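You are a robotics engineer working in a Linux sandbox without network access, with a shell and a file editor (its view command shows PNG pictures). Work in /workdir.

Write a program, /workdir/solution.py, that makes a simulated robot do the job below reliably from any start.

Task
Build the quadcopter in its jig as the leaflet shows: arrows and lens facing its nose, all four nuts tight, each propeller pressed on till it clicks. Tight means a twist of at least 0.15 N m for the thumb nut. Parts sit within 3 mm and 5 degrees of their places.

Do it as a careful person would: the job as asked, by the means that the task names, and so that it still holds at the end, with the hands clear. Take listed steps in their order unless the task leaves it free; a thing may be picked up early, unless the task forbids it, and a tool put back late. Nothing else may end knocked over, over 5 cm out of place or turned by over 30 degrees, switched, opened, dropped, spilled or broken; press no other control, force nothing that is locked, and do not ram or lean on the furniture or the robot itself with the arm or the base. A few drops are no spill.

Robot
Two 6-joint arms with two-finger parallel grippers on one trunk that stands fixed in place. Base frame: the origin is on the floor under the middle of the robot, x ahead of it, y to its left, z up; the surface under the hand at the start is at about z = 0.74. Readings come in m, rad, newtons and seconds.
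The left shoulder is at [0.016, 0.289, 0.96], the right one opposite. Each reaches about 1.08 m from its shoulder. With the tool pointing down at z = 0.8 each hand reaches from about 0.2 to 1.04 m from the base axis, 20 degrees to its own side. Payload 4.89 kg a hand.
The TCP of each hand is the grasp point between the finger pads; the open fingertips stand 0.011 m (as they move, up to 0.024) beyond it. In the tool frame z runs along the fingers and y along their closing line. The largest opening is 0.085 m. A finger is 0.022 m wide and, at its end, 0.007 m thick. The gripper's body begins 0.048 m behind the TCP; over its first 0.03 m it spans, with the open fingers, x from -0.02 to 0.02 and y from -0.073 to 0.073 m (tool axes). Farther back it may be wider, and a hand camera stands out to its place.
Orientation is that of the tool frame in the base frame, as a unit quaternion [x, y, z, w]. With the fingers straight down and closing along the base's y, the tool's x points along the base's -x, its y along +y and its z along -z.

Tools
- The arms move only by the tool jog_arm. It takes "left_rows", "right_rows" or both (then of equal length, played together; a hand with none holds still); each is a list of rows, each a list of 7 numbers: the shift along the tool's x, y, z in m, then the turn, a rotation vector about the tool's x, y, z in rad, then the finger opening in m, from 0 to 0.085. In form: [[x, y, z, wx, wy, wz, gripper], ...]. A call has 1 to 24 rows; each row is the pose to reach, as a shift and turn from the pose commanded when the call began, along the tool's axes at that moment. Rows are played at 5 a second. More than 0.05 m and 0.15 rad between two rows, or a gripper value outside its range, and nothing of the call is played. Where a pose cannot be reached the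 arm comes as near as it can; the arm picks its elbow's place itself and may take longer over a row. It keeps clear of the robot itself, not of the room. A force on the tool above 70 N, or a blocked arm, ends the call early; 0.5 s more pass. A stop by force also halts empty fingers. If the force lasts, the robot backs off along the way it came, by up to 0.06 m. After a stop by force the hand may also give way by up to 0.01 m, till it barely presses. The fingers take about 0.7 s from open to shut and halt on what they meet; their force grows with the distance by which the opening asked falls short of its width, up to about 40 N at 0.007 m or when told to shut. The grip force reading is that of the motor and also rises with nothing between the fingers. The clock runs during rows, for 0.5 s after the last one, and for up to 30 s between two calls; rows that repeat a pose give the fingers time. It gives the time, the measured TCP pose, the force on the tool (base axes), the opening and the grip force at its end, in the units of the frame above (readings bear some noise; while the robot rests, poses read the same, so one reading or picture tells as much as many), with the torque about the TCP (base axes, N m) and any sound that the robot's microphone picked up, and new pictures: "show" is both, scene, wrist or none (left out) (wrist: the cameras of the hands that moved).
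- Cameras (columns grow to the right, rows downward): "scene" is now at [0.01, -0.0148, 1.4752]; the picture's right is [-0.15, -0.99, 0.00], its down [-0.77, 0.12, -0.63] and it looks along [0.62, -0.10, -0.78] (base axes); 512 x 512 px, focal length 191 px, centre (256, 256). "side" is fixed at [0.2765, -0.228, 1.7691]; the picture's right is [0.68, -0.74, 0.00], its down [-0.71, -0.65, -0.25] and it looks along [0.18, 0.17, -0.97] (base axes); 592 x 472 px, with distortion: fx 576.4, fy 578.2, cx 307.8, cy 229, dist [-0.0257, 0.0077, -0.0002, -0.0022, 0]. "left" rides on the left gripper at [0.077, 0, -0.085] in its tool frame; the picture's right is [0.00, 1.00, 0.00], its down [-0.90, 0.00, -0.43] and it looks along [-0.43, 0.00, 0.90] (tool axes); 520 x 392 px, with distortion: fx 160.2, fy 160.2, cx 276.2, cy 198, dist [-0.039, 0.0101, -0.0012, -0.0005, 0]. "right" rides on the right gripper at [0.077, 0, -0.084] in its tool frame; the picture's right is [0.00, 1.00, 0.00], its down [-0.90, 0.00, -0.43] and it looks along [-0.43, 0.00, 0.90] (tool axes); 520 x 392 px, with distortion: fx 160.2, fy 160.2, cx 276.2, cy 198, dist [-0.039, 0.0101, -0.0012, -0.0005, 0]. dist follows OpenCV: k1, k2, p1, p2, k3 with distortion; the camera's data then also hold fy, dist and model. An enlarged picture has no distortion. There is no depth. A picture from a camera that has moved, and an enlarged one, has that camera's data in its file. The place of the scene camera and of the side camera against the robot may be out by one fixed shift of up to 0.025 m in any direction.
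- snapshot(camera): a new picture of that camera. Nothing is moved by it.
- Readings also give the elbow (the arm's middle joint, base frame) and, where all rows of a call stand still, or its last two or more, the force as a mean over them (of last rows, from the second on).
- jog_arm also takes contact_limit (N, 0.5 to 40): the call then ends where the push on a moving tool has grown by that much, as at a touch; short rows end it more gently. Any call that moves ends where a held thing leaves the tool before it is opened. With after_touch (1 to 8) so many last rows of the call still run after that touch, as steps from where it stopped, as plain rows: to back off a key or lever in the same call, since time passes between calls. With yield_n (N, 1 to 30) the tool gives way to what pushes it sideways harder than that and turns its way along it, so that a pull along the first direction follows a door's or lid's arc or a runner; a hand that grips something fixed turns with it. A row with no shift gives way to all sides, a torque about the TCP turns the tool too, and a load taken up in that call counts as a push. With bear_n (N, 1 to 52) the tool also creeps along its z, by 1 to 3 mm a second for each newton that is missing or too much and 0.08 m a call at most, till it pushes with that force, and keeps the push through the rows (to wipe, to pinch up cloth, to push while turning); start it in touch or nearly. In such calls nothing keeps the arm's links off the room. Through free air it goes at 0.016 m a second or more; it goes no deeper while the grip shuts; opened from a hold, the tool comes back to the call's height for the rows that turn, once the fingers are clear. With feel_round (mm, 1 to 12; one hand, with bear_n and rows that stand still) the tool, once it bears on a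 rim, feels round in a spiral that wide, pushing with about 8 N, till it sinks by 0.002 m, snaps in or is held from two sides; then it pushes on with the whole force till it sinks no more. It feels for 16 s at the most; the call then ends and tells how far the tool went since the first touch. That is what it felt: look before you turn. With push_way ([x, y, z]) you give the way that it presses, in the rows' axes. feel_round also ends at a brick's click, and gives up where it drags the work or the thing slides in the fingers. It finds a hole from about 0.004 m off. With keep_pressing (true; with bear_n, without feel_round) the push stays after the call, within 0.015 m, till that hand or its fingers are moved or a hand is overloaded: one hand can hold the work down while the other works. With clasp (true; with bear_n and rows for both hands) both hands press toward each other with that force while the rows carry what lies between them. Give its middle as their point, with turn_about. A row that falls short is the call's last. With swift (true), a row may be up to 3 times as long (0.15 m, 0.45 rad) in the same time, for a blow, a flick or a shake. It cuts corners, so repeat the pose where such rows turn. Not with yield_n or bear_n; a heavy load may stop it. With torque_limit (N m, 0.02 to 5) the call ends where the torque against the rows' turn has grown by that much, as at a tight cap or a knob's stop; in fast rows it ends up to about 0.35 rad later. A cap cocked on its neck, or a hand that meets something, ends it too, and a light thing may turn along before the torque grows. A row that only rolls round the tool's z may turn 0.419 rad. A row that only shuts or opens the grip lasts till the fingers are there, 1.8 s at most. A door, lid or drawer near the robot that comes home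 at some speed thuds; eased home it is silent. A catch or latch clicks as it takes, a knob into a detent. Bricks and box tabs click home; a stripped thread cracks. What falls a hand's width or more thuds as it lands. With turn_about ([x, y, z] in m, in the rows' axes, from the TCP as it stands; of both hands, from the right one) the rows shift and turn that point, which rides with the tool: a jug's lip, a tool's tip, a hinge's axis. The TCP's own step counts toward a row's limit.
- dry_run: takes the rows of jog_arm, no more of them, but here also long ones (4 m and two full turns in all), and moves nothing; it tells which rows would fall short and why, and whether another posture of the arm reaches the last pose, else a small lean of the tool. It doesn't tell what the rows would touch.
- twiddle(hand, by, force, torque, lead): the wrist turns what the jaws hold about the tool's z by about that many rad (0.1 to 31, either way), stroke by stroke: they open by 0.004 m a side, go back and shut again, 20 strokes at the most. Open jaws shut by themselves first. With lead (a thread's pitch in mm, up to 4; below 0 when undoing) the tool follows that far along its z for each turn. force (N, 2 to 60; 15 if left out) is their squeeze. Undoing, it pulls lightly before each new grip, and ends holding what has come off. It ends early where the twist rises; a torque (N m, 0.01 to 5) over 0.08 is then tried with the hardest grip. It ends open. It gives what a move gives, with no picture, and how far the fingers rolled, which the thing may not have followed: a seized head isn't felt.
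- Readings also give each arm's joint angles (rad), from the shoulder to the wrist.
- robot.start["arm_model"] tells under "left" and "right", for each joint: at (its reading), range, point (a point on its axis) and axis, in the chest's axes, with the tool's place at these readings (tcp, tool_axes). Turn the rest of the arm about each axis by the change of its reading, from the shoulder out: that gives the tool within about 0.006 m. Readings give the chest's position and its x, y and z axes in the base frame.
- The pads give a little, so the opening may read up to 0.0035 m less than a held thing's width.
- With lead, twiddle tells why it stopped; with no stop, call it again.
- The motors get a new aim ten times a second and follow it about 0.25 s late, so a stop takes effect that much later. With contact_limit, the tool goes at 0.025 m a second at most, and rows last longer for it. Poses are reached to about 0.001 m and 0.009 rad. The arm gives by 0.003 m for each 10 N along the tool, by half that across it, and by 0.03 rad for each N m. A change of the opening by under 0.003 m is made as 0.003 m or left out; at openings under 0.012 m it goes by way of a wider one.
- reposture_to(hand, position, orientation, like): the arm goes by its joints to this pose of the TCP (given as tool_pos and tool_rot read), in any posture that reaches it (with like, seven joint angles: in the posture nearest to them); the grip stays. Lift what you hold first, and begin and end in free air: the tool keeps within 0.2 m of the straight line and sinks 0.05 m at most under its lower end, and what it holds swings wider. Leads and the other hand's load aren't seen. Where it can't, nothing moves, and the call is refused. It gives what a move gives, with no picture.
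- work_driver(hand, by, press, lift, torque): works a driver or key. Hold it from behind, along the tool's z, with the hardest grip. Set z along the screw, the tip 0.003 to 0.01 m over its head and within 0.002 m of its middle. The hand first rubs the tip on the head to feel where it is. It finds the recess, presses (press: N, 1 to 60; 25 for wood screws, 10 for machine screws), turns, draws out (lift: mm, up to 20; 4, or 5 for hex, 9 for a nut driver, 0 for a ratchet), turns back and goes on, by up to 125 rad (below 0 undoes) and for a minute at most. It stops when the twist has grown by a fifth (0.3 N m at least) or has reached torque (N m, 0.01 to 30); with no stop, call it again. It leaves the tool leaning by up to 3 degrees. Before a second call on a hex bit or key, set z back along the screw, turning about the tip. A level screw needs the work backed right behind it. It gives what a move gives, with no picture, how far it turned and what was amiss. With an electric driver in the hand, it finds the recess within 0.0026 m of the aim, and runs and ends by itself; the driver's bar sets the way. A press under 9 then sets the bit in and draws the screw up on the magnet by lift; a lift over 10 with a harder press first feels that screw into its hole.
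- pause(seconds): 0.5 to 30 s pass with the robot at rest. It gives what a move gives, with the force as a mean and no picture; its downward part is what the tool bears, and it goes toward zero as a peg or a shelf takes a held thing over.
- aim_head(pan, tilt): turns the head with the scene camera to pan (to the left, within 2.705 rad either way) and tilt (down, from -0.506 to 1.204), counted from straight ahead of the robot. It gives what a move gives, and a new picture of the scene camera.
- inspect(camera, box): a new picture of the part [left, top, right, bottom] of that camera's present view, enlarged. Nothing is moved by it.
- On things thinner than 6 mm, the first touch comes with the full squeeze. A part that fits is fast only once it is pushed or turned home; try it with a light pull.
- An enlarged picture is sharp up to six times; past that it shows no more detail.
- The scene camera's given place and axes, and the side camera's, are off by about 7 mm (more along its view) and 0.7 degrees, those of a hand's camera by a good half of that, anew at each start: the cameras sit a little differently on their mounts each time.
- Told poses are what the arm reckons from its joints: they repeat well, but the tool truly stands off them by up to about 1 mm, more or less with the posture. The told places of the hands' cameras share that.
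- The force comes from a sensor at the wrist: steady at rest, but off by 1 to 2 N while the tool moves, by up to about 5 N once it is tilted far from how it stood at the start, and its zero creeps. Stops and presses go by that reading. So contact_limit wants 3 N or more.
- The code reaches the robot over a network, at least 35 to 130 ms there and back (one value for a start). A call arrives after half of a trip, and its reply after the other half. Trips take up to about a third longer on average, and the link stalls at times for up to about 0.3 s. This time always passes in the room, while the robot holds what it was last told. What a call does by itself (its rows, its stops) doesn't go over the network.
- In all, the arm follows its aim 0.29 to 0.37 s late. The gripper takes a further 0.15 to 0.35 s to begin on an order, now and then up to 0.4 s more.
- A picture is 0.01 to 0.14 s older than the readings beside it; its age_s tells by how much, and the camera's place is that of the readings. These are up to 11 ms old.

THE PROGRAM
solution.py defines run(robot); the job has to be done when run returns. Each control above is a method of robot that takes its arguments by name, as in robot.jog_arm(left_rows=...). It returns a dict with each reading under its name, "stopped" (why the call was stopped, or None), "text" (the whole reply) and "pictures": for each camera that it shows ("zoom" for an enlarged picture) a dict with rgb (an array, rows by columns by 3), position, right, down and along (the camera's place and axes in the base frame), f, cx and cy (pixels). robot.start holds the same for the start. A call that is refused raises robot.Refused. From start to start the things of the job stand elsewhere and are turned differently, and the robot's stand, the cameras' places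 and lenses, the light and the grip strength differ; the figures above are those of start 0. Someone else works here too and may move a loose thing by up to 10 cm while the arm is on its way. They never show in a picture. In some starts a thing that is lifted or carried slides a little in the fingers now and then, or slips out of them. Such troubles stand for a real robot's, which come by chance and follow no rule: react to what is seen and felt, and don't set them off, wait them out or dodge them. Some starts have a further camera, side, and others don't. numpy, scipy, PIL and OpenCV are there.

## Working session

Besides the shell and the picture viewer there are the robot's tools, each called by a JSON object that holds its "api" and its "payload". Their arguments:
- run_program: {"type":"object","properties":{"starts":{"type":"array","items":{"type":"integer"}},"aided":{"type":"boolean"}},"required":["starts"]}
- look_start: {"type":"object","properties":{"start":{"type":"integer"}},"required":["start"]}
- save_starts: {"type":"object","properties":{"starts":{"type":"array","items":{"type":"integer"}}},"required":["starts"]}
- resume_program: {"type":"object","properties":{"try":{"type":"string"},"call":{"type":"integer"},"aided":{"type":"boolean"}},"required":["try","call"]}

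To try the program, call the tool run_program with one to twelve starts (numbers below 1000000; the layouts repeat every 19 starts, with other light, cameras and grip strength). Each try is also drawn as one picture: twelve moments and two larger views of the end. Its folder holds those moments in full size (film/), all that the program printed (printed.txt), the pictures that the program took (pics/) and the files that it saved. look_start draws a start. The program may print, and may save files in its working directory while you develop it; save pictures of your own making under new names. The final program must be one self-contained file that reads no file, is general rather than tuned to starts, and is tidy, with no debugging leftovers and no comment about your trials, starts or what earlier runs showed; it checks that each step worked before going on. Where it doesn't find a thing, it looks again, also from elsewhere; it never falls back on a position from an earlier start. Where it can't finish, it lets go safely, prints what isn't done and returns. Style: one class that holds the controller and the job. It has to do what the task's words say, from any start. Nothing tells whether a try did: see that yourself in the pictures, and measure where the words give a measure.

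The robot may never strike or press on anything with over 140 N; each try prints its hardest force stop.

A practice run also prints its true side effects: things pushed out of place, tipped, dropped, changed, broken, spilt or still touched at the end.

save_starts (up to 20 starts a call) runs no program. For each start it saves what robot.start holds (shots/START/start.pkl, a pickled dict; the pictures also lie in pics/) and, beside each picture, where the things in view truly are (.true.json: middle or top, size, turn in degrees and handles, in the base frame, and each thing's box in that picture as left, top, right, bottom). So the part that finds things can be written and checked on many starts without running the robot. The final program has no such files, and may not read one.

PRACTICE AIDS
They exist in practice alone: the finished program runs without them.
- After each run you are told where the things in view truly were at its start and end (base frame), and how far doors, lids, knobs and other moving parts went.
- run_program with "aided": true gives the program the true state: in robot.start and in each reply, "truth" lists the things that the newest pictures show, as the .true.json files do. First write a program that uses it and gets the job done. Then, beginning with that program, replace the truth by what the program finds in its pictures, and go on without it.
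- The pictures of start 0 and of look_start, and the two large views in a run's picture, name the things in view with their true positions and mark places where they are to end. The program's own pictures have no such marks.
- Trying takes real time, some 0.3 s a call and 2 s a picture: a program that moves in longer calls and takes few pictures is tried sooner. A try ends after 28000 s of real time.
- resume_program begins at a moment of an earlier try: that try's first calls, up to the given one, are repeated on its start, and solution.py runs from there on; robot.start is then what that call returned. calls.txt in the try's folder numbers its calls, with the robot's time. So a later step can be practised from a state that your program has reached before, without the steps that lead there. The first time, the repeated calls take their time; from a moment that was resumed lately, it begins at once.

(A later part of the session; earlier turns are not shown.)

```bash
cd /workdir; ls -la runs/ ; ls -la runs/009_start20; cat runs/009_start20/dry.txt
```

```text
total 100
drwxr-xr-x 25 agent agent 4096 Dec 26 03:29 .
drwxr-xr-x  9 agent agent 4096 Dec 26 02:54 ..
drwxr-xr-x  4 agent agent 4096 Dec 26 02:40 002_start0
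drwxr-xr-x  4 agent agent 4096 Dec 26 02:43 003_start0
drwxr-xr-x  4 agent agent 4096 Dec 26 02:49 004_start0
drwxr-xr-x  4 agent agent 4096 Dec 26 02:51 005_start0
drwxr-xr-x  4 agent agent 4096 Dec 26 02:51 005_start1
drwxr-xr-x  4 agent agent 4096 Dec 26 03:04 006_start0
drwxr-xr-x  4 agent agent 4096 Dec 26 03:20 007_start0
drwxr-xr-x  4 agent agent 4096 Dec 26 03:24 008_start0
drwxr-xr-x  4 agent agent 4096 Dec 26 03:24 008_start1
drwxr-xr-x  4 agent agent 4096 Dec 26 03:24 008_start2
drwxr-xr-x  4 agent agent 4096 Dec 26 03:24 008_start3
drwxr-xr-x  4 agent agent 4096 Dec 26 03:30 009_start20
drwxr-xr-x  4 agent agent 4096 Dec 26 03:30 009_start22
drwxr-xr-x  4 agent agent 4096 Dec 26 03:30 009_start23
drwxr-xr-x  4 agent agent 4096 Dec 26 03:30 009_start25
drwxr-xr-x  4 agent agent 4096 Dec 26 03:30 009_start26
drwxr-xr-x  4 agent agent 4096 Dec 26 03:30 009_start27
drwxr-xr-x  4 agent agent 4096 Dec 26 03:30 009_start30
drwxr-xr-x  4 agent agent 4096 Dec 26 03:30 009_start31
drwxr-xr-x  4 agent agent 4096 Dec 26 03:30 009_start32
drwxr-xr-x  4 agent agent 4096 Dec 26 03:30 009_start34
drwxr-xr-x  4 agent agent 4096 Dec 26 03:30 009_start36
drwxr-xr-x  4 agent agent 4096 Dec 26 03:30 009_start37
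total 26016
drwxr-xr-x  4 agent agent     4096 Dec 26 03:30 .
drwxr-xr-x 25 agent agent     4096 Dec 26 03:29 ..
-rw-r--r--  1 agent agent     1634 Jan  1  1970 calls.txt
-rw-r--r--  1 agent agent 25272779 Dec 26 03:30 data.pkl
-rw-r--r--  1 agent agent    15766 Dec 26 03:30 dry.txt
drwxr-xr-x  2 agent agent     4096 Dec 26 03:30 film
-rw-r--r--  1 agent agent  1297824 Jan  1  1970 film.png
drwxr-xr-x  2 agent agent     4096 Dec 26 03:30 pics
-rw-r--r--  1 agent agent        0 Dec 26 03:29 printed.txt
-rw-r--r--  1 agent agent    24992 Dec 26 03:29 solution.py
{'stopped': None, 'text': 'every row is in reach', 'every row is in reach': '', 'truth': [{'name': 'motor arm', 'centre': [0.352, 0.231, 0.778], 'size': [0.115, 0.03, 0.033], 'yaw': -90.0, 'tilt': 0, 'foot_top_z': [0.762, 0.795]}, {'name': 'spacer sleeve', 'centre': [0.292, 0.239, 0.752], 'size': [0.013, 0.013, 0.025], 'yaw': 44.0, 'tilt': 0, 'foot_top_z': [0.74, 0.765]}, {'name': 'motor arm', 'centre': [0.404, 0.231, 0.778], 'size': [0.115, 0.03, 0.033], 'yaw': -90.0, 'tilt': 0, 'foot_top_z': [0.762, 0.795]}, {'name': 'spacer sleeve', 'centre': [0.59, 0.144, 0.766], 'size': [0.013, 0.013, 0.025], 'yaw': -21.0, 'tilt': 0, 'foot_top_z': [0.754, 0.779]}, {'name': 'motor arm', 'centre': [0.456, 0.231, 0.778], 'size': [0.115, 0.03, 0.033], 'yaw': -90.0, 'tilt': 0, 'foot_top_z': [0.762, 0.795]}, {'name': 'spacer sleeve', 'centre': [0.553, -0.012, 0.766], 'size': [0.013, 0.013, 0.025], 'yaw': -45.0, 'tilt': 0, 'foot_top_z': [0.754, 0.779]}, {'name': 'motor arm', 'centre': [0.508, 0.231, 0.778], 'size': [0.115, 0.03, 0.033], 'yaw': -90.0, 'tilt': 0, 'foot_top_z': [0.762, 0.795]}, {'name': 'spacer sleeve', 'centre': [0.605, -0.141, 0.766], 'size': [0.013, 0.013, 0.025], 'yaw': -69.0, 'tilt': 0, 'foot_top_z': [0.754, 0.779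]}, {'name': 'speed controller', 'centre': [0.531, -0.396, 0.754], 'size': [0.041, 0.041, 0.015], 'yaw': -138.0, 'tilt': 16, 'foot_top_z': [0.739, 0.769]}, {'name': 'flight controller', 'centre': [0.607, -0.074, 0.762], 'size': [0.038, 0.038, 0.017], 'yaw': -77.0, 'tilt': 0, 'foot_top_z': [0.754, 0.771]}, {'name': 'flight camera', 'centre': [0.672, 0.056, 0.753], 'size': [0.024, 0.027, 0.026], 'yaw': -58.0, 'tilt': 180, 'foot_top_z': [0.74, 0.766]}, {'name': 'top plate', 'centre': [0.555, -0.3, 0.767], 'size': [0.072, 0.072, 0.011], 'yaw': -90.0, 'tilt': 0, 'foot_top_z': [0.762, 0.773]}, {'name': 'thumb nut', 'centre': [0.29, -0.279, 0.75], 'size': [0.02, 0.02, 0.014], 'yaw': -89.0, 'tilt': 90, 'foot_top_z': [0.737, 0.762]}, {'name': 'push-on propeller', 'centre': [0.342, -0.276, 0.77], 'size': [0.151, 0.016, 0.016], 'yaw': -90.0, 'tilt': 0, 'foot_top_z': [0.762, 0.778]}, {'name': 'thumb nut', 'centre': [0.379, 0.031, 0.761], 'size': [0.02, 0.02, 0.014], 'yaw': 135.0, 'tilt': 0, 'foot_top_z': [0.754, 0.768]}, {'name': 'push-on propeller', 'centre': [0.382, -0.276, 0.77], 'size': [0.151, 0.016, 0.016], 'yaw': -90.0, 'tilt': 0, 'foot_top_z': [0.762, 0.778]}]}
{'stopped': None, 'text': 'right hand would fall short: row 1, 2 (row 1: joint 6 at its end (1 is at the shoulder); short by 0.001 m and 0.663 rad; another posture of the arm reaches the last pose)', 'right hand would fall short': 'row 1, 2 (row 1: joint 6 at its end (1 is at the shoulder); short by 0.001 m and 0.663 rad; another posture of the arm reaches the last pose)', 'truth': [{'name': 'motor arm', 'centre': [0.352, 0.231, 0.778], 'size': [0.115, 0.03, 0.033], 'yaw': -90.0, 'tilt': 0, 'foot_top_z': [0.762, 0.795]}, {'name': 'spacer sleeve', 'centre': [0.292, 0.239, 0.752], 'size': [0.013, 0.013, 0.025], 'yaw': 44.0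, 'tilt': 0, 'foot_top_z': [0.74, 0.765]}, {'name': 'motor arm', 'centre': [0.404, 0.231, 0.778], 'size': [0.115, 0.03, 0.033], 'yaw': -90.0, 'tilt': 0, 'foot_top_z': [0.762, 0.795]}, {'name': 'spacer sleeve', 'centre': [0.59, 0.144, 0.766], 'size': [0.013, 0.013, 0.025], 'yaw': -21.0, 'tilt': 0, 'foot_top_z': [0.754, 0.779]}, {'name': 'motor arm', 'centre': [0.456, 0.231, 0.778], 'size': [0.115, 0.03, 0.033], 'yaw': -90.0, 'tilt': 0, 'foot_top_z': [0.762, 0.795]}, {'name': 'spacer sleeve', 'centre': [0.553, -0.012, 0.766], 'size': [0.013, 0.013, 0.025], 'yaw': -45.0, 'tilt': 0, 'foot_top_z': [0.754, 0.779]}, {'name': 'motor arm', 'centre': [0.508, 0.231, 0.778], 'size': [0.115, 0.03, 0.033], 'yaw': -90.0, 'tilt': 0, 'foot_top_z': [0.762, 0.795]}, {'name': 'spacer sleeve', 'centre': [0.605, -0.141, 0.766], 'size': [0.013, 0.013, 0.025], 'yaw': -69.0, 'tilt': 0, 'foot_top_z': [0.754, 0.779]}, {'name': 'speed controller', 'centre': [0.531, -0.396, 0.754], 'size': [0.041, 0.041, 0.015], 'yaw': -138.0, 'tilt': 16, 'foot_top_z': [0.739, 0.769]}, {'name': 'flight controller', 'centre': [0.607, -0.074, 0.762], 'size': [0.038, 0.038, 0.017], 'yaw': -77.0, 'tilt': 0, 'foot_top_z': [0.754, 0.771]}, {'name': 'flight camera', 'centre': [0.672, 0.056, 0.753], 'size': [0.024, 0.027, 0.026], 'yaw': -58.0, 'tilt': 180, 'foot_top_z': [0.74, 0.766]}, {'name': 'top plate', 'centre': [0.555, -0.3, 0.767], 'size': [0.072, 0.072, 0.011], 'yaw': -90.0, 'tilt': 0, 'foot_top_z': [0.762, 0.773]}, {'name': 'thumb nut', 'centre': [0.29, -0.279, 0.75], 'size': [0.02, 0.02, 0.014], 'yaw': -89.0, 'tilt': 90, 'foot_top_z': [0.737, 0.762]}, {'name': 'push-on propeller', 'centre': [0.342, -0.276, 0.77], 'size': [0.151, 0.016, 0.016], 'yaw': -90.0, 'tilt': 0, 'foot_top_z': [0.762, 0.778]}, {'name': 'thumb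 nut', 'centre': [0.379, 0.031, 0.761], 'size': [0.02, 0.02, 0.014], 'yaw': 135.0, 'tilt': 0, 'foot_top_z': [0.754, 0.768]}, {'name': 'push-on propeller', 'centre': [0.382, -0.276, 0.77], 'size': [0.151, 0.016, 0.016], 'yaw': -90.0, 'tilt': 0, 'foot_top_z': [0.762, 0.778]}]}
{'stopped': None, 'text': 'right hand would fall short: row 2 (row 2: joint 3 at its end (1 is at the shoulder); short by 0.005 m and 0.0 rad; no clear posture reaches the last pose from here; it does with the tool turned by [-0.209, -0.489, 0.0] rad about the base axes)', 'right hand would fall short': 'row 2 (row 2: joint 3 at its end (1 is at the shoulder); short by 0.005 m and 0.0 rad; no clear posture reaches the last pose from here; it does with the tool turned by [-0.209, -0.489, 0.0] rad about the base axes)', 'truth': [{'name': 'motor arm', 'centre': [0.352, 0.231, 0.778], 'size': [0.115, 0.03, 0.033], 'yaw': -90.0, 'tilt': 0, 'foot_top_z': [0.762, 0.795]}, {'name': 'spacer sleeve', 'centre': [0.292, 0.239, 0.752], 'size': [0.013, 0.013, 0.025], 'yaw': 44.0, 'tilt': 0, 'foot_top_z': [0.74, 0.765]}, {'name': 'motor arm', 'centre': [0.404, 0.231, 0.778], 'size': [0.115, 0.03, 0.033], 'yaw': -90.0, 'tilt': 0, 'foot_top_z': [0.762, 0.795]}, {'name': 'spacer sleeve', 'centre': [0.59, 0.144, 0.766], 'size': [0.013, 0.013, 0.025], 'yaw': -21.0, 'tilt': 0, 'foot_top_z': [0.754, 0.779]}, {'name': 'motor arm', 'centre': [0.456, 0.231, 0.778], 'size': [0.115, 0.03, 0.033], 'yaw': -90.0, 'tilt': 0, 'foot_top_z': [0.762, 0.795]}, {'name': 'spacer sleeve', 'centre': [0.553, -0.012, 0.766], 'size': [0.013, 0.013, 0.025], 'yaw': -45.0, 'tilt': 0, 'foot_top_z': [0.754, 0.779]}, {'name': 'motor arm', 'centre': [0.508, 0.231, 0.778], 'size': [0.115, 0.03, 0.033], 'yaw': -90.0, 'tilt': 0, 'foot_top_z': [0.762,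 0.795]}, {'name': 'spacer sleeve', 'centre': [0.605, -0.141, 0.766], 'size': [0.013, 0.013, 0.025], 'yaw': -69.0, 'tilt': 0, 'foot_top_z': [0.754, 0.779]}, {'name': 'speed controller', 'centre': [0.531, -0.396, 0.754], 'size': [0.041, 0.041, 0.015], 'yaw': -138.0, 'tilt': 16, 'foot_top_z': [0.739, 0.769]}, {'name': 'flight controller', 'centre': [0.607, -0.074, 0.762], 'size': [0.038, 0.038, 0.017], 'yaw': -77.0, 'tilt': 0, 'foot_top_z': [0.754, 0.771]}, {'name': 'flight camera', 'centre': [0.672, 0.056, 0.753], 'size': [0.024, 0.027, 0.026], 'yaw': -58.0, 'tilt': 180, 'foot_top_z': [0.74, 0.766]}, {'name': 'top plate', 'centre': [0.555, -0.3, 0.767], 'size': [0.072, 0.072, 0.011], 'yaw': -90.0, 'tilt': 0, 'foot_top_z': [0.762, 0.773]}, {'name': 'thumb nut', 'centre': [0.29, -0.279, 0.75], 'size': [0.02, 0.02, 0.014], 'yaw': -89.0, 'tilt': 90, 'foot_top_z': [0.737, 0.762]}, {'name': 'push-on propeller', 'centre': [0.342, -0.276, 0.77], 'size': [0.151, 0.016, 0.016], 'yaw': -90.0, 'tilt': 0, 'foot_top_z': [0.762, 0.778]}, {'name': 'thumb nut', 'centre': [0.379, 0.031, 0.761], 'size': [0.02, 0.02, 0.014], 'yaw': 135.0, 'tilt': 0, 'foot_top_z': [0.754, 0.768]}, {'name': 'push-on propeller', 'centre': [0.382, -0.276, 0.77], 'size': [0.151, 0.016, 0.016], 'yaw': -90.0, 'tilt': 0, 'foot_top_z': [0.762, 0.778]}]}
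{'stopped': None, 'text': 'every row is in reach', 'every row is in reach': '', 'truth': [{'name': 'motor arm', 'centre': [0.352, 0.231, 0.778], 'size': [0.115, 0.03, 0.033], 'yaw': -90.0, 'tilt': 0, 'foot_top_z': [0.762, 0.795]}, {'name': 'spacer sleeve', 'centre': [0.292, 0.239, 0.752], 'size': [0.013, 0.013, 0.025], 'yaw': 44.0, 'tilt': 0, 'foot_top_z': [0.74, 0.765]}, {'name': 'motor arm', 'centre': [0.404, 0.231, 0.778], 'size': [0.115, 0.03, 0.033], 'yaw': -90.0, 'tilt': 0, 'foot_top_z': [0.762, 0.795]}, {'name': 'spacer sleeve', 'centre': [0.59, 0.144, 0.766], 'size': [0.013, 0.013, 0.025], 'yaw': -21.0, 'tilt': 0, 'foot_top_z': [0.754, 0.779]}, {'name': 'motor arm', 'centre': [0.456, 0.231, 0.778], 'size': [0.115, 0.03, 0.033], 'yaw': -90.0, 'tilt': 0, 'foot_top_z': [0.762, 0.795]}, {'name': 'spacer sleeve', 'centre': [0.553, -0.012, 0.766], 'size': [0.013, 0.013, 0.025], 'yaw': -45.0, 'tilt': 0, 'foot_top_z': [0.754, 0.779]}, {'name': 'motor arm', 'centre': [0.508, 0.231, 0.778], 'size': [0.115, 0.03, 0.033], 'yaw': -90.0, 'tilt': 0, 'foot_top_z': [0.762, 0.795]}, {'name': 'spacer sleeve', 'centre': [0.605, -0.141, 0.766], 'size': [0.013, 0.013, 0.025], 'yaw': -69.0, 'tilt': 0, 'foot_top_z': [0.754, 0.779]}, {'name': 'speed controller', 'centre': [0.531, -0.396, 0.754], 'size': [0.041, 0.041, 0.015], 'yaw': -138.0, 'tilt': 16, 'foot_top_z': [0.739, 0.769]}, {'name': 'flight controller', 'centre': [0.607, -0.074, 0.762], 'size': [0.038, 0.038, 0.017], 'yaw': -77.0, 'tilt': 0, 'foot_top_z': [0.754, 0.771]}, {'name': 'flight camera', 'centre': [0.672, 0.056, 0.753], 'size': [0.024, 0.027, 0.026], 'yaw': -58.0, 'tilt': 180, 'foot_top_z': [0.74, 0.766]}, {'name': 'top plate', 'centre': [0.555, -0.3, 0.767], 'size': [0.072, 0.072, 0.011], 'yaw': -90.0, 'tilt': 0, 'foot_top_z':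 [0.762, 0.773]}, {'name': 'thumb nut', 'centre': [0.29, -0.279, 0.75], 'size': [0.02, 0.02, 0.014], 'yaw': -89.0, 'tilt': 90, 'foot_top_z': [0.737, 0.762]}, {'name': 'push-on propeller', 'centre': [0.342, -0.276, 0.77], 'size': [0.151, 0.016, 0.016], 'yaw': -90.0, 'tilt': 0, 'foot_top_z': [0.762, 0.778]}, {'name': 'thumb nut', 'centre': [0.379, 0.031, 0.761], 'size': [0.02, 0.02, 0.014], 'yaw': 135.0, 'tilt': 0, 'foot_top_z': [0.754, 0.768]}, {'name': 'push-on propeller', 'centre': [0.382, -0.276, 0.77], 'size': [0.151, 0.016, 0.016], 'yaw': -90.0, 'tilt': 0, 'foot_top_z': [0.762, 0.778]}]}
{'stopped': None, 'text': 'left hand would fall short: row 2 (row 2: joint 6 at its end (1 is at the shoulder); short by 0.002 m and 0.803 rad; another posture of the arm reaches the last pose)', 'left hand would fall short': 'row 2 (row 2: joint 6 at its end (1 is at the shoulder); short by 0.002 m and 0.803 rad; another posture of the arm reaches the last pose)', 'truth': [{'name': 'motor arm', 'centre': [0.352, 0.231, 0.778], 'size': [0.115, 0.03, 0.033], 'yaw': -90.0, 'tilt': 0, 'foot_top_z': [0.762, 0.795]}, {'name': 'spacer sleeve', 'centre': [0.292, 0.239, 0.752], 'size': [0.013, 0.013, 0.025], 'yaw': 44.0, 'tilt': 0, 'foot_top_z': [0.74, 0.765]}, {'name': 'motor arm', 'centre': [0.404, 0.231, 0.778], 'size': [0.115, 0.03, 0.033], 'yaw': -90.0, 'tilt': 0, 'foot_top_z': [0.762, 0.795]}, {'name': 'spacer sleeve', 'centre': [0.59, 0.144, 0.766], 'size': [0.013, 0.013, 0.025], 'yaw': -21.0, 'tilt': 0, 'foot_top_z': [0.754, 0.779]}, {'name': 'motor arm', 'centre': [0.456, 0.231, 0.778], 'size': [0.115, 0.03, 0.033], 'yaw': -90.0, 'tilt': 0, 'foot_top_z': [0.762, 0.795]}, {'name': 'spacer sleeve', 'centre': [0.553, -0.012, 0.766], 'size': [0.013, 0.013, 0.025], 'yaw': -45.0, 'tilt':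 0, 'foot_top_z': [0.754, 0.779]}, {'name': 'motor arm', 'centre': [0.508, 0.231, 0.778], 'size': [0.115, 0.03, 0.033], 'yaw': -90.0, 'tilt': 0, 'foot_top_z': [0.762, 0.795]}, {'name': 'spacer sleeve', 'centre': [0.605, -0.141, 0.766], 'size': [0.013, 0.013, 0.025], 'yaw': -69.0, 'tilt': 0, 'foot_top_z': [0.754, 0.779]}, {'name': 'speed controller', 'centre': [0.531, -0.396, 0.754], 'size': [0.041, 0.041, 0.015], 'yaw': -138.0, 'tilt': 16, 'foot_top_z': [0.739, 0.769]}, {'name': 'flight controller', 'centre': [0.607, -0.074, 0.762], 'size': [0.038, 0.038, 0.017], 'yaw': -77.0, 'tilt': 0, 'foot_top_z': [0.754, 0.771]}, {'name': 'flight camera', 'centre': [0.672, 0.056, 0.753], 'size': [0.024, 0.027, 0.026], 'yaw': -58.0, 'tilt': 180, 'foot_top_z': [0.74, 0.766]}, {'name': 'top plate', 'centre': [0.555, -0.3, 0.767], 'size': [0.072, 0.072, 0.011], 'yaw': -90.0, 'tilt': 0, 'foot_top_z': [0.762, 0.773]}, {'name': 'thumb nut', 'centre': [0.29, -0.279, 0.75], 'size': [0.02, 0.02, 0.014], 'yaw': -89.0, 'tilt': 90, 'foot_top_z': [0.737, 0.762]}, {'name': 'push-on propeller', 'centre': [0.342, -0.276, 0.77], 'size': [0.151, 0.016, 0.016], 'yaw': -90.0, 'tilt': 0, 'foot_top_z': [0.762, 0.778]}, {'name': 'thumb nut', 'centre': [0.379, 0.031, 0.761], 'size': [0.02, 0.02, 0.014], 'yaw': 135.0, 'tilt': 0, 'foot_top_z': [0.754, 0.768]}, {'name': 'push-on propeller', 'centre': [0.382, -0.276, 0.77], 'size': [0.151, 0.016, 0.016], 'yaw': -90.0, 'tilt': 0, 'foot_top_z': [0.762, 0.778]}]}
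{'stopped': None, 'text': 'left hand would fall short: row 2 (row 2: joint 3 at its end (1 is at the shoulder); short by 0.465 m and 0.0 rad; no clear posture reaches the last pose from here)', 'left hand would fall short': 'row 2 (row 2: joint 3 at its end (1 is at the shoulder); short by 0.465 m and 0.0 rad; no clear posture reaches the last pose from here)', 'truth': [{'name': 'motor arm', 'centre': [0.352, 0.231, 0.778], 'size': [0.115, 0.03, 0.033], 'yaw': -90.0, 'tilt': 0, 'foot_top_z': [0.762, 0.795]}, {'name': 'spacer sleeve', 'centre': [0.292, 0.239, 0.752], 'size': [0.013, 0.013, 0.025], 'yaw': 44.0, 'tilt': 0, 'foot_top_z': [0.74, 0.765]}, {'name': 'motor arm', 'centre': [0.404, 0.231, 0.778], 'size': [0.115, 0.03, 0.033], 'yaw': -90.0, 'tilt': 0, 'foot_top_z': [0.762, 0.795]}, {'name': 'spacer sleeve', 'centre': [0.59, 0.144, 0.766], 'size': [0.013, 0.013, 0.025], 'yaw': -21.0, 'tilt': 0, 'foot_top_z': [0.754, 0.779]}, {'name': 'motor arm', 'centre': [0.456, 0.231, 0.778], 'size': [0.115, 0.03, 0.033], 'yaw': -90.0, 'tilt': 0, 'foot_top_z': [0.762, 0.795]}, {'name': 'spacer sleeve', 'centre': [0.553, -0.012, 0.766], 'size': [0.013, 0.013, 0.025], 'yaw': -45.0, 'tilt': 0, 'foot_top_z': [0.754, 0.779]}, {'name': 'motor arm', 'centre': [0.508, 0.231, 0.778], 'size': [0.115, 0.03, 0.033], 'yaw': -90.0, 'tilt': 0, 'foot_top_z': [0.762, 0.795]}, {'name': 'spacer sleeve', 'centre': [0.605, -0.141, 0.766], 'size': [0.013, 0.013, 0.025], 'yaw': -69.0, 'tilt': 0, 'foot_top_z': [0.754, 0.779]}, {'name': 'speed controller', 'centre': [0.531, -0.396, 0.754], 'size': [0.041, 0.041, 0.015], 'yaw': -138.0, 'tilt': 16, 'foot_top_z': [0.739, 0.769]}, {'name': 'flight controller', 'centre': [0.607, -0.074, 0.762], 'size': [0.038, 0.038, 0.017], 'yaw': -77.0, 'tilt': 0, 'foot_top_z':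 [0.754, 0.771]}, {'name': 'flight camera', 'centre': [0.672, 0.056, 0.753], 'size': [0.024, 0.027, 0.026], 'yaw': -58.0, 'tilt': 180, 'foot_top_z': [0.74, 0.766]}, {'name': 'top plate', 'centre': [0.555, -0.3, 0.767], 'size': [0.072, 0.072, 0.011], 'yaw': -90.0, 'tilt': 0, 'foot_top_z': [0.762, 0.773]}, {'name': 'thumb nut', 'centre': [0.29, -0.279, 0.75], 'size': [0.02, 0.02, 0.014], 'yaw': -89.0, 'tilt': 90, 'foot_top_z': [0.737, 0.762]}, {'name': 'push-on propeller', 'centre': [0.342, -0.276, 0.77], 'size': [0.151, 0.016, 0.016], 'yaw': -90.0, 'tilt': 0, 'foot_top_z': [0.762, 0.778]}, {'name': 'thumb nut', 'centre': [0.379, 0.031, 0.761], 'size': [0.02, 0.02, 0.014], 'yaw': 135.0, 'tilt': 0, 'foot_top_z': [0.754, 0.768]}, {'name': 'push-on propeller', 'centre': [0.382, -0.276, 0.77], 'size': [0.151, 0.016, 0.016], 'yaw': -90.0, 'tilt': 0, 'foot_top_z': [0.762, 0.778]}]}
```

```bash
cd /workdir; cat src/a_geom.py src/b_models.py
```

```text
"""Builds the trainer quadcopter in its jig, in the order of the leaflet.

Parts are found by colour, then measured by fitting small solid models to the
edges in enlarged hand-camera pictures. Lengths are metres, except in the
models of the parts, which are drawn in millimetres.
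"""
import itertools

import cv2
import numpy as np
from scipy.spatial.transform import Rotation

MM = 1e-3
X, Y, Z = np.eye(3)
DOWN = np.diag([-1.0, 1.0, -1.0])


# ---------------------------------------------------------------- poses

def turn(vector):
    return Rotation.from_rotvec(vector).as_matrix()


def rotvec(matrix):
    return Rotation.from_matrix(matrix).as_rotvec()


def unit(vector):
    return vector / np.maximum(np.linalg.norm(vector, axis=-1, keepdims=True), 1e-12)


def angle_between(a, b):
    return float(np.arccos(np.clip(unit(a) @ unit(b), -1, 1)))


def wrap(angle):
    return (angle + np.pi) % (2 * np.pi) - np.pi


class Pose:
    """A rigid placement: position p and rotation matrix R."""

    def __init__(self, p=(0, 0, 0), R=None):
        self.p = np.array(p, float)
        self.R = np.eye(3) if R is None else np.array(R, float)

    def __matmul__(self, other):
        return Pose(self.p + self.R @ other.p, self.R @ other.R)

    def __call__(self, points):
        return np.asarray(points, float) @ self.R.T + self.p

    def inv(self):
        return Pose(-self.R.T @ self.p, self.R.T)

    def shifted(self, shift):
        return Pose(self.p + shift, self.R)

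    def nudged(self, step):
        """Shifted by step[:3] and turned about its own origin by step[3:]."""
        return Pose(self.p + step[:3], turn(step[3:]) @ self.R)

    def gap(self, other):
        """Distance and angle to another pose."""
        return np.linalg.norm(other.p - self.p), np.linalg.norm(rotvec(other.R @ self.R.T))

    @property
    def yaw(self):
        return float(np.arctan2(self.R[1, 0], self.R[0, 0]))


def upright(p, yaw=0.0):
    return Pose(p, turn(Z * yaw))


def pointing_down(p, yaw=0.0):
    return Pose(p, turn(Z * yaw) @ DOWN)


# ---------------------------------------------------------------- solid models

def circle(radius, x=0.0, y=0.0, sides=24):
    a = np.arange(sides) * 2 * np.pi / sides
    radius = radius * 2 / (1 + np.cos(np.pi / sides))
    return np.stack([x + radius * np.cos(a), y + radius * np.sin(a)], 1)


def oblong(length, width, x=0.0, y=0.0, corner=0.0):
    points = []
    for k, (sx, sy) in enumerate([(1, 1), (-1, 1), (-1, -1), (1, -1)]):
        a = (k + np.linspace(0, 1, 4 if corner else 1)) * np.pi / 2
        points.append(np.stack([x + sx * (length / 2 - corner) + corner * np.cos(a),
                                y + sy * (width / 2 - corner) + corner * np.sin(a)], 1))
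    return np.concatenate(points)


def arrow(tail, neck, tip, shaft, head):
    half = [(tail, -shaft / 2), (neck, -shaft / 2), (neck, -head / 2)]
    return np.array(half + [(tip, 0)] + [(x, -y) for x, y in half[::-1]], float)


class Solid:
    """A convex prism or frustum between two heights. With z0 == z1 it is a flat mark."""

    def __init__(self, outline, z0, z1, paint, top=None, place=None, edges="tsb"):
        place = place or Pose()
        top = outline if top is None else top
        self.low = place(np.c_[outline, np.full(len(outline), z0)] * MM)
        self.high = place(np.c_[top, np.full(len(top), z1)] * MM)
        self.axis = place.R[:, 2]
        self.paint, self.edges, self.flat = paint, edges, z0 == z1
        self.corners = self.high if self.flat else np.concatenate([self.low, self.high])
        if not self.flat:
            self.sides = unit(np.cross(np.roll(self.low, -1, 0) - self.low, self.high - self.low))
            self.normals = np.concatenate([self.sides, [self.axis, -self.axis]])
            self.levels = np.einsum("ij,ij->i", self.normals, np.concatenate([self.low, self.high[:1], self.low[:1]]))

    def segments(self):
        """Start, end and the normals of the two faces that meet, for each edge."""
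        up = np.tile(self.axis, (len(self.high), 1))
        if self.flat:
            return [(self.high, np.roll(self.high, -1, 0), up, up)]
        rings = {"t": (self.high, np.roll(self.high, -1, 0), up, self.sides),
                 "b": (self.low, np.roll(self.low, -1, 0), -up, self.sides),
                 "s": (self.low, self.high, np.roll(self.sides, 1, 0), self.sides)}
        return [rings[key] for key in self.edges]

    def hides(self, points, eye):
        """Which points have this solid between them and the eye."""
        start = points @ self.normals.T - self.levels + 0.08 * MM
        rate = (eye - points) @ self.normals.T
        rate = np.where(np.abs(rate) < 1e-9, 1e-9, rate)
        cut = -start / rate
        enter = np.maximum(np.where(rate < 0, cut, 0).max(1), 0)
        return enter < np.where(rate > 0, cut, 1).min(1)


class Model:
    """A set of solids, with sample points along the edges that a picture may show."""

    def __init__(self, solids, spacing=1.0):
        self.solids = solids
        self.bodies = [s for s in solids if not s.flat]
        self.corners = np.concatenate([s.corners for s in solids])
        rows = []
        for index, solid in enumerate(solids):
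            for a, b, n1, n2 in solid.segments():
                counts = np.maximum(1, np.round(np.linalg.norm(b - a, axis=1) / (spacing * MM) + 0.013)).astype(int)
                edge = np.repeat(np.arange(len(a)), counts)
                along = np.concatenate([(np.arange(n) + 0.5) / n for n in counts])[:, None]
                rows.append((a[edge] + along * (b - a)[edge], unit(b - a)[edge], n1[edge], n2[edge],
                             np.full(len(edge), index)))
        self.points, self.tangents, self.n1, self.n2, self.owner = (np.concatenate(c) for c in zip(*rows))
        bend = np.einsum("ij,ij->i", self.n1, self.n2)
        self.sharp = (bend < 0.75) | np.array([s.flat for s in solids])[self.owner]

    def hidden(self, points, eye):
        covered = np.zeros(len(points), bool)
        for solid in self.bodies:
            covered |= solid.hides(points, eye)
        return covered

    def visible(self, eye):
        """Indices of the edge samples seen from a point in the model's frame."""
        sight = unit(eye - self.points)
        a, b = np.einsum("ij,ij->i", sight, self.n1), np.einsum("ij,ij->i", sight, self.n2)
        seen = np.flatnonzero(np.where(self.sharp, np.maximum(a, b) > 0.1, a * b < 0))
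        return seen[~self.hidden(self.points[seen], eye)]


# ---------------------------------------------------------------- pictures

class View:
    """An undistorted picture with the pose of its camera (x right, y down, z along)."""

    def __init__(self, picture, mount=None):
        axes = np.stack([picture["right"], picture["down"], picture["along"]], 1)
        self.told = Pose(picture["position"], Rotation.from_matrix(axes).as_matrix())
        self.camera = self.told @ (mount or Pose())
        self.f = float(picture["f"])
        self.centre = np.array([picture["cx"], picture["cy"]], float) - 0.5
        self.rgb = np.asarray(picture["rgb"])
        self.size = np.array(self.rgb.shape[1::-1])
        self.tone = cv2.GaussianBlur(np.sqrt(self.rgb.astype(np.float32) / 255), (0, 0), 0.9)
        self.blockers = []

    def pixels(self, points):
        local = (np.asarray(points) - self.camera.p) @ self.camera.R
        return self.f * local[..., :2] / np.maximum(local[..., 2:], 1e-3) + self.centre

    def rays(self, pixels):
        flat = (np.asarray(pixels, float) - self.centre) / self.f
        return unit(np.concatenate([flat, np.ones_like(flat[..., :1])], -1) @ self.camera.R.T)

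    def on_level(self, pixels, height):
        rays = self.rays(pixels)
        return self.camera.p + rays * ((height - self.camera.p[2]) / rays[..., 2:])

    def scale(self, point):
        """Pixels to a metre at that point."""
        return self.f / ((point - self.camera.p) @ self.camera.R[:, 2])

    def inside(self, pixels, margin=0):
        return np.all((pixels >= margin) & (pixels <= self.size - 1 - margin), -1)

    def blocked(self, points):
        covered = np.zeros(len(points), bool)
        for model, pose in self.blockers:
            back = pose.inv()
            covered |= model.hidden(back(points), back(self.camera.p))
        return covered


def sample(image, pixels):
    pixels = pixels.astype(np.float32)
    return cv2.remap(image, pixels[..., 0], pixels[..., 1], cv2.INTER_LINEAR, borderMode=cv2.BORDER_REPLICATE)


class EdgeSearch:
    """The strength of the picture's edges across each visible edge sample of a model."""

    def __init__(self, view, model, pose, reach):
        self.view = view
        index = model.visible(pose.inv()(view.camera.p))
        points = pose(model.points[index])
        keep = view.inside(view.pixels(points), 3) & ~view.blocked(points)
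        self.index, self.points = index[keep], points[keep]
        self.count = len(self.index)
        if not self.count:
            return
        self.pixels = view.pixels(self.points)
        along = unit(view.pixels(self.points + 1e-4 * model.tangents[self.index] @ pose.R.T) - self.pixels)
        self.across = along[:, ::-1] * [1, -1]
        self.gain = np.stack([np.einsum("ij,ij->i", view.pixels(self.points + 1e-5 * e) - self.pixels, self.across)
                              for e in (X, Y, Z)], 1) / 1e-5
        self.scale = view.scale(pose.p)
        half = int(np.ceil(reach * self.scale)) + 2
        steps = np.arange(-half - 1, half + 2)
        line = self.pixels[:, None] + steps[None, :, None] * self.across[:, None]
        profile = sum(sample(view.tone, line + k * along[:, None]) for k in (-1.5, 0, 1.5)) / 3
        slope = np.linalg.norm(profile[:, 2:] - profile[:, :-2], axis=2)
        before, here, after = slope[:, :-2], slope[:, 1:-1], slope[:, 2:]
        self.offsets = steps[2:-2] + np.clip((after - before) / (2 * np.maximum(2 * here - before - after, 1e-6)), -0.5, 0.5)
        noise = max(0.012, 1.5 * float(np.median(slope)))
        self.peaks = np.where((here >= before) & (here > after), here ** 2 / (here ** 2 + (2 * noise) ** 2), 0)
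        self.pull = self.peaks * np.sqrt(here)

    def match(self, expected, spread):
        """The likeliest edge near each expected offset: its offset and its weight."""
        spread = max(spread * self.scale, 0.8)
        near = np.exp(-0.5 * ((self.offsets - expected[:, None]) / spread) ** 2)
        best = np.arange(self.count), np.argmax(self.pull * near, 1)
        return self.offsets[best], self.peaks[best] * near[best]

    def pose_jacobian(self, origin):
        return np.c_[self.gain, np.cross(self.points - origin, self.gain)]


def fit_pose(model, pose, views, spreads, prior=None):
    """Slides a model onto the pictures' edges. Returns the pose and the share of edges that are met.

    The prior is a pose and a 6 x 6 information matrix for the step away from it.
    """
    anchor, stiffness = prior or (pose, np.diag([1 / 0.005 ** 2] * 3 + [1 / 0.2 ** 2] * 3))
    support = 0.0
    for spread in np.array(spreads) * MM:
        searches = [s for s in (EdgeSearch(v, model, pose, 2.5 * spread) for v in views) if s.count]
        if not searches:
            return pose, 0.0
        jacobians = [s.pose_jacobian(pose.p) for s in searches]
        away = np.r_[pose.p - anchor.p, rotvec(pose.R @ anchor.R.T)]
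        step = np.zeros(6)
        for _ in range(4):
            A, b, met = stiffness.copy(), -stiffness @ away, 0.0
            for search, J in zip(searches, jacobians):
                offset, weight = search.match(J @ step, spread)
                A += J.T @ (J * weight[:, None]) / 4
                b += J.T @ (offset * weight) / 4
                met += weight.sum()
            step = np.linalg.solve(A, b)
        pose = pose.nudged(step)
        support = met / sum(s.count for s in searches)
    return pose, support


def firmness(shift, twist, axes=np.eye(3)):
    """Information matrix from the leeway along and about three axes."""
    info = np.zeros((6, 6))
    info[:3, :3] = axes @ np.diag(1 / (np.ones(3) * shift) ** 2) @ axes.T
    info[3:, 3:] = axes @ np.diag(1 / (np.ones(3) * twist) ** 2) @ axes.T
    return info


# ---------------------------------------------------------------- the kit

CORNERS = [(1, 1), (1, -1), (-1, -1), (-1, 1)]


def frame_model():
    solids = [Solid(oblong(91.9, 91.9, corner=3), -3, 0, "dark", edges="t"),
              Solid(arrow(25.4, 32.9, 40.7, 5, 13.3), 0, 0, "white"),
              Solid(oblong(14.7, 15.7, -42, corner=0.8), 0, 7.6, "amber", edges="t"),
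              Solid(oblong(22.2, 30, 55.05), 0, 8, "grey", edges="t"),
              Solid(oblong(18.6, 26.4, 55.05), 8, 8, "dark")]
    for k in range(4):
        quarter = upright([0, 0, 0], k * np.pi / 2)
        solids += [Solid(circle(2.5, 27, 27, 16), 0, 42.3, "steel", place=quarter, edges="s"),
                   Solid(circle(1.5, 27, 27, 16), 43.3, 43.3, "steel", place=quarter),
                   Solid(circle(1.5, 15.25, 15.25, 12), 0, 21, "steel", place=quarter, edges="s"),
                   Solid(circle(11, 91.95, 91.95), -13.5, -0.2, "grey", place=quarter, edges="t")]
        solids += [Solid(oblong(3.8, 9.9, 48.4, y), -13.5, -0.6, "grey", place=quarter, edges="t") for y in (24, -24)]
    return Model(solids, 1.5)


def board_model(width, block, height, paint):
    k = block / 22
    solids = [Solid(oblong(width, width, corner=2.5), 7.1, 8.7, paint),
              Solid(oblong(block - 0.4, block - 0.4, corner=0.5), 8.7, height, paint, edges="t"),
              Solid(arrow(-8.95 * k, -0.1, 8.95 * k, 5.85 * k, 15.3 * k), height, height, "white")]
    for sx, sy in CORNERS:
        solids += [Solid(circle(1.9, 15.25 * sx, 15.25 * sy, 12), 8.7, 8.7, "dark"),
                   Solid(circle(3.2, 15.25 * sx, 15.25 * sy, 12), 0, 7.1, "leg", edges="sb")]
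    return Model(solids)


def camera_model():
    forward = Pose([0, 0, 17 * MM], turn(Y * np.pi / 2))
    return Model([Solid(oblong(17.8, 23.7, corner=1), 0.2, 25.8, "yellow"),
                  Solid(circle(7), 8.9, 17.9, "black", top=circle(6.5), place=forward)])


def plate_model():
    return Model([Solid(oblong(72, 72, corner=6), 0, 3.1, "dark", edges="t"),
                  Solid(oblong(17.85, 17.85, corner=1), 3.1, 11, "pale", edges="tb"),
                  Solid(oblong(12.9, 12.9), 11, 11, "pale")]
                 + [Solid(circle(2.9, 27 * sx, 27 * sy, 16), 3.1, 3.1, "dark") for sx, sy in CORNERS])


def sleeve_model():
    below = Pose([0, 0, 25 * MM], turn(X * np.pi))
    return Model([Solid(circle(6.5), 0.2, 24.8, "red")]
                 + [Solid(circle(2.9), 24.8, 24.8, "red", place=end) for end in (Pose(), below)])


def nut_model():
    return Model([Solid(circle(9.6), 4, 14, "brass"), Solid(circle(6.4), 0, 4, "brass", edges="sb"),
                  Solid(circle(2.75), 14, 14, "hole"),
                  Solid(circle(2.75), 0, 0, "hole", place=Pose(R=turn(X * np.pi)))])


def arm_model():
    return Model([Solid(oblong(88, 16, 36, corner=1.5), 0, 6, "dark", edges="tb"),
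                  Solid(circle(3.1, sides=16), 6, 6, "dark"),
                  Solid(circle(15, 91.7), 0, 6, "dark", edges="sb"),
                  Solid(circle(14, 91.7), 11.3, 23.6, "steel"),
                  Solid(circle(14, 91.7), 23.6, 25.6, "steel", top=circle(11.9, 91.7), edges=""),
                  Solid(circle(2.5, 91.7, 0, 16), 25.6, 32, "steel", edges="sb"),
                  Solid(circle(1.5, 91.7, 0, 12), 33, 33, "steel"),
                  Solid(oblong(9, 16.3, 49.8), 0, 7.8, "white", edges="t")], 1.5)


def hub_model(paint):
    return Model([Solid(circle(7.5), 0, 13, paint, edges="sb"),
                  Solid(circle(7.5), 13, 16, paint, top=circle(6), edges="ts")])
```

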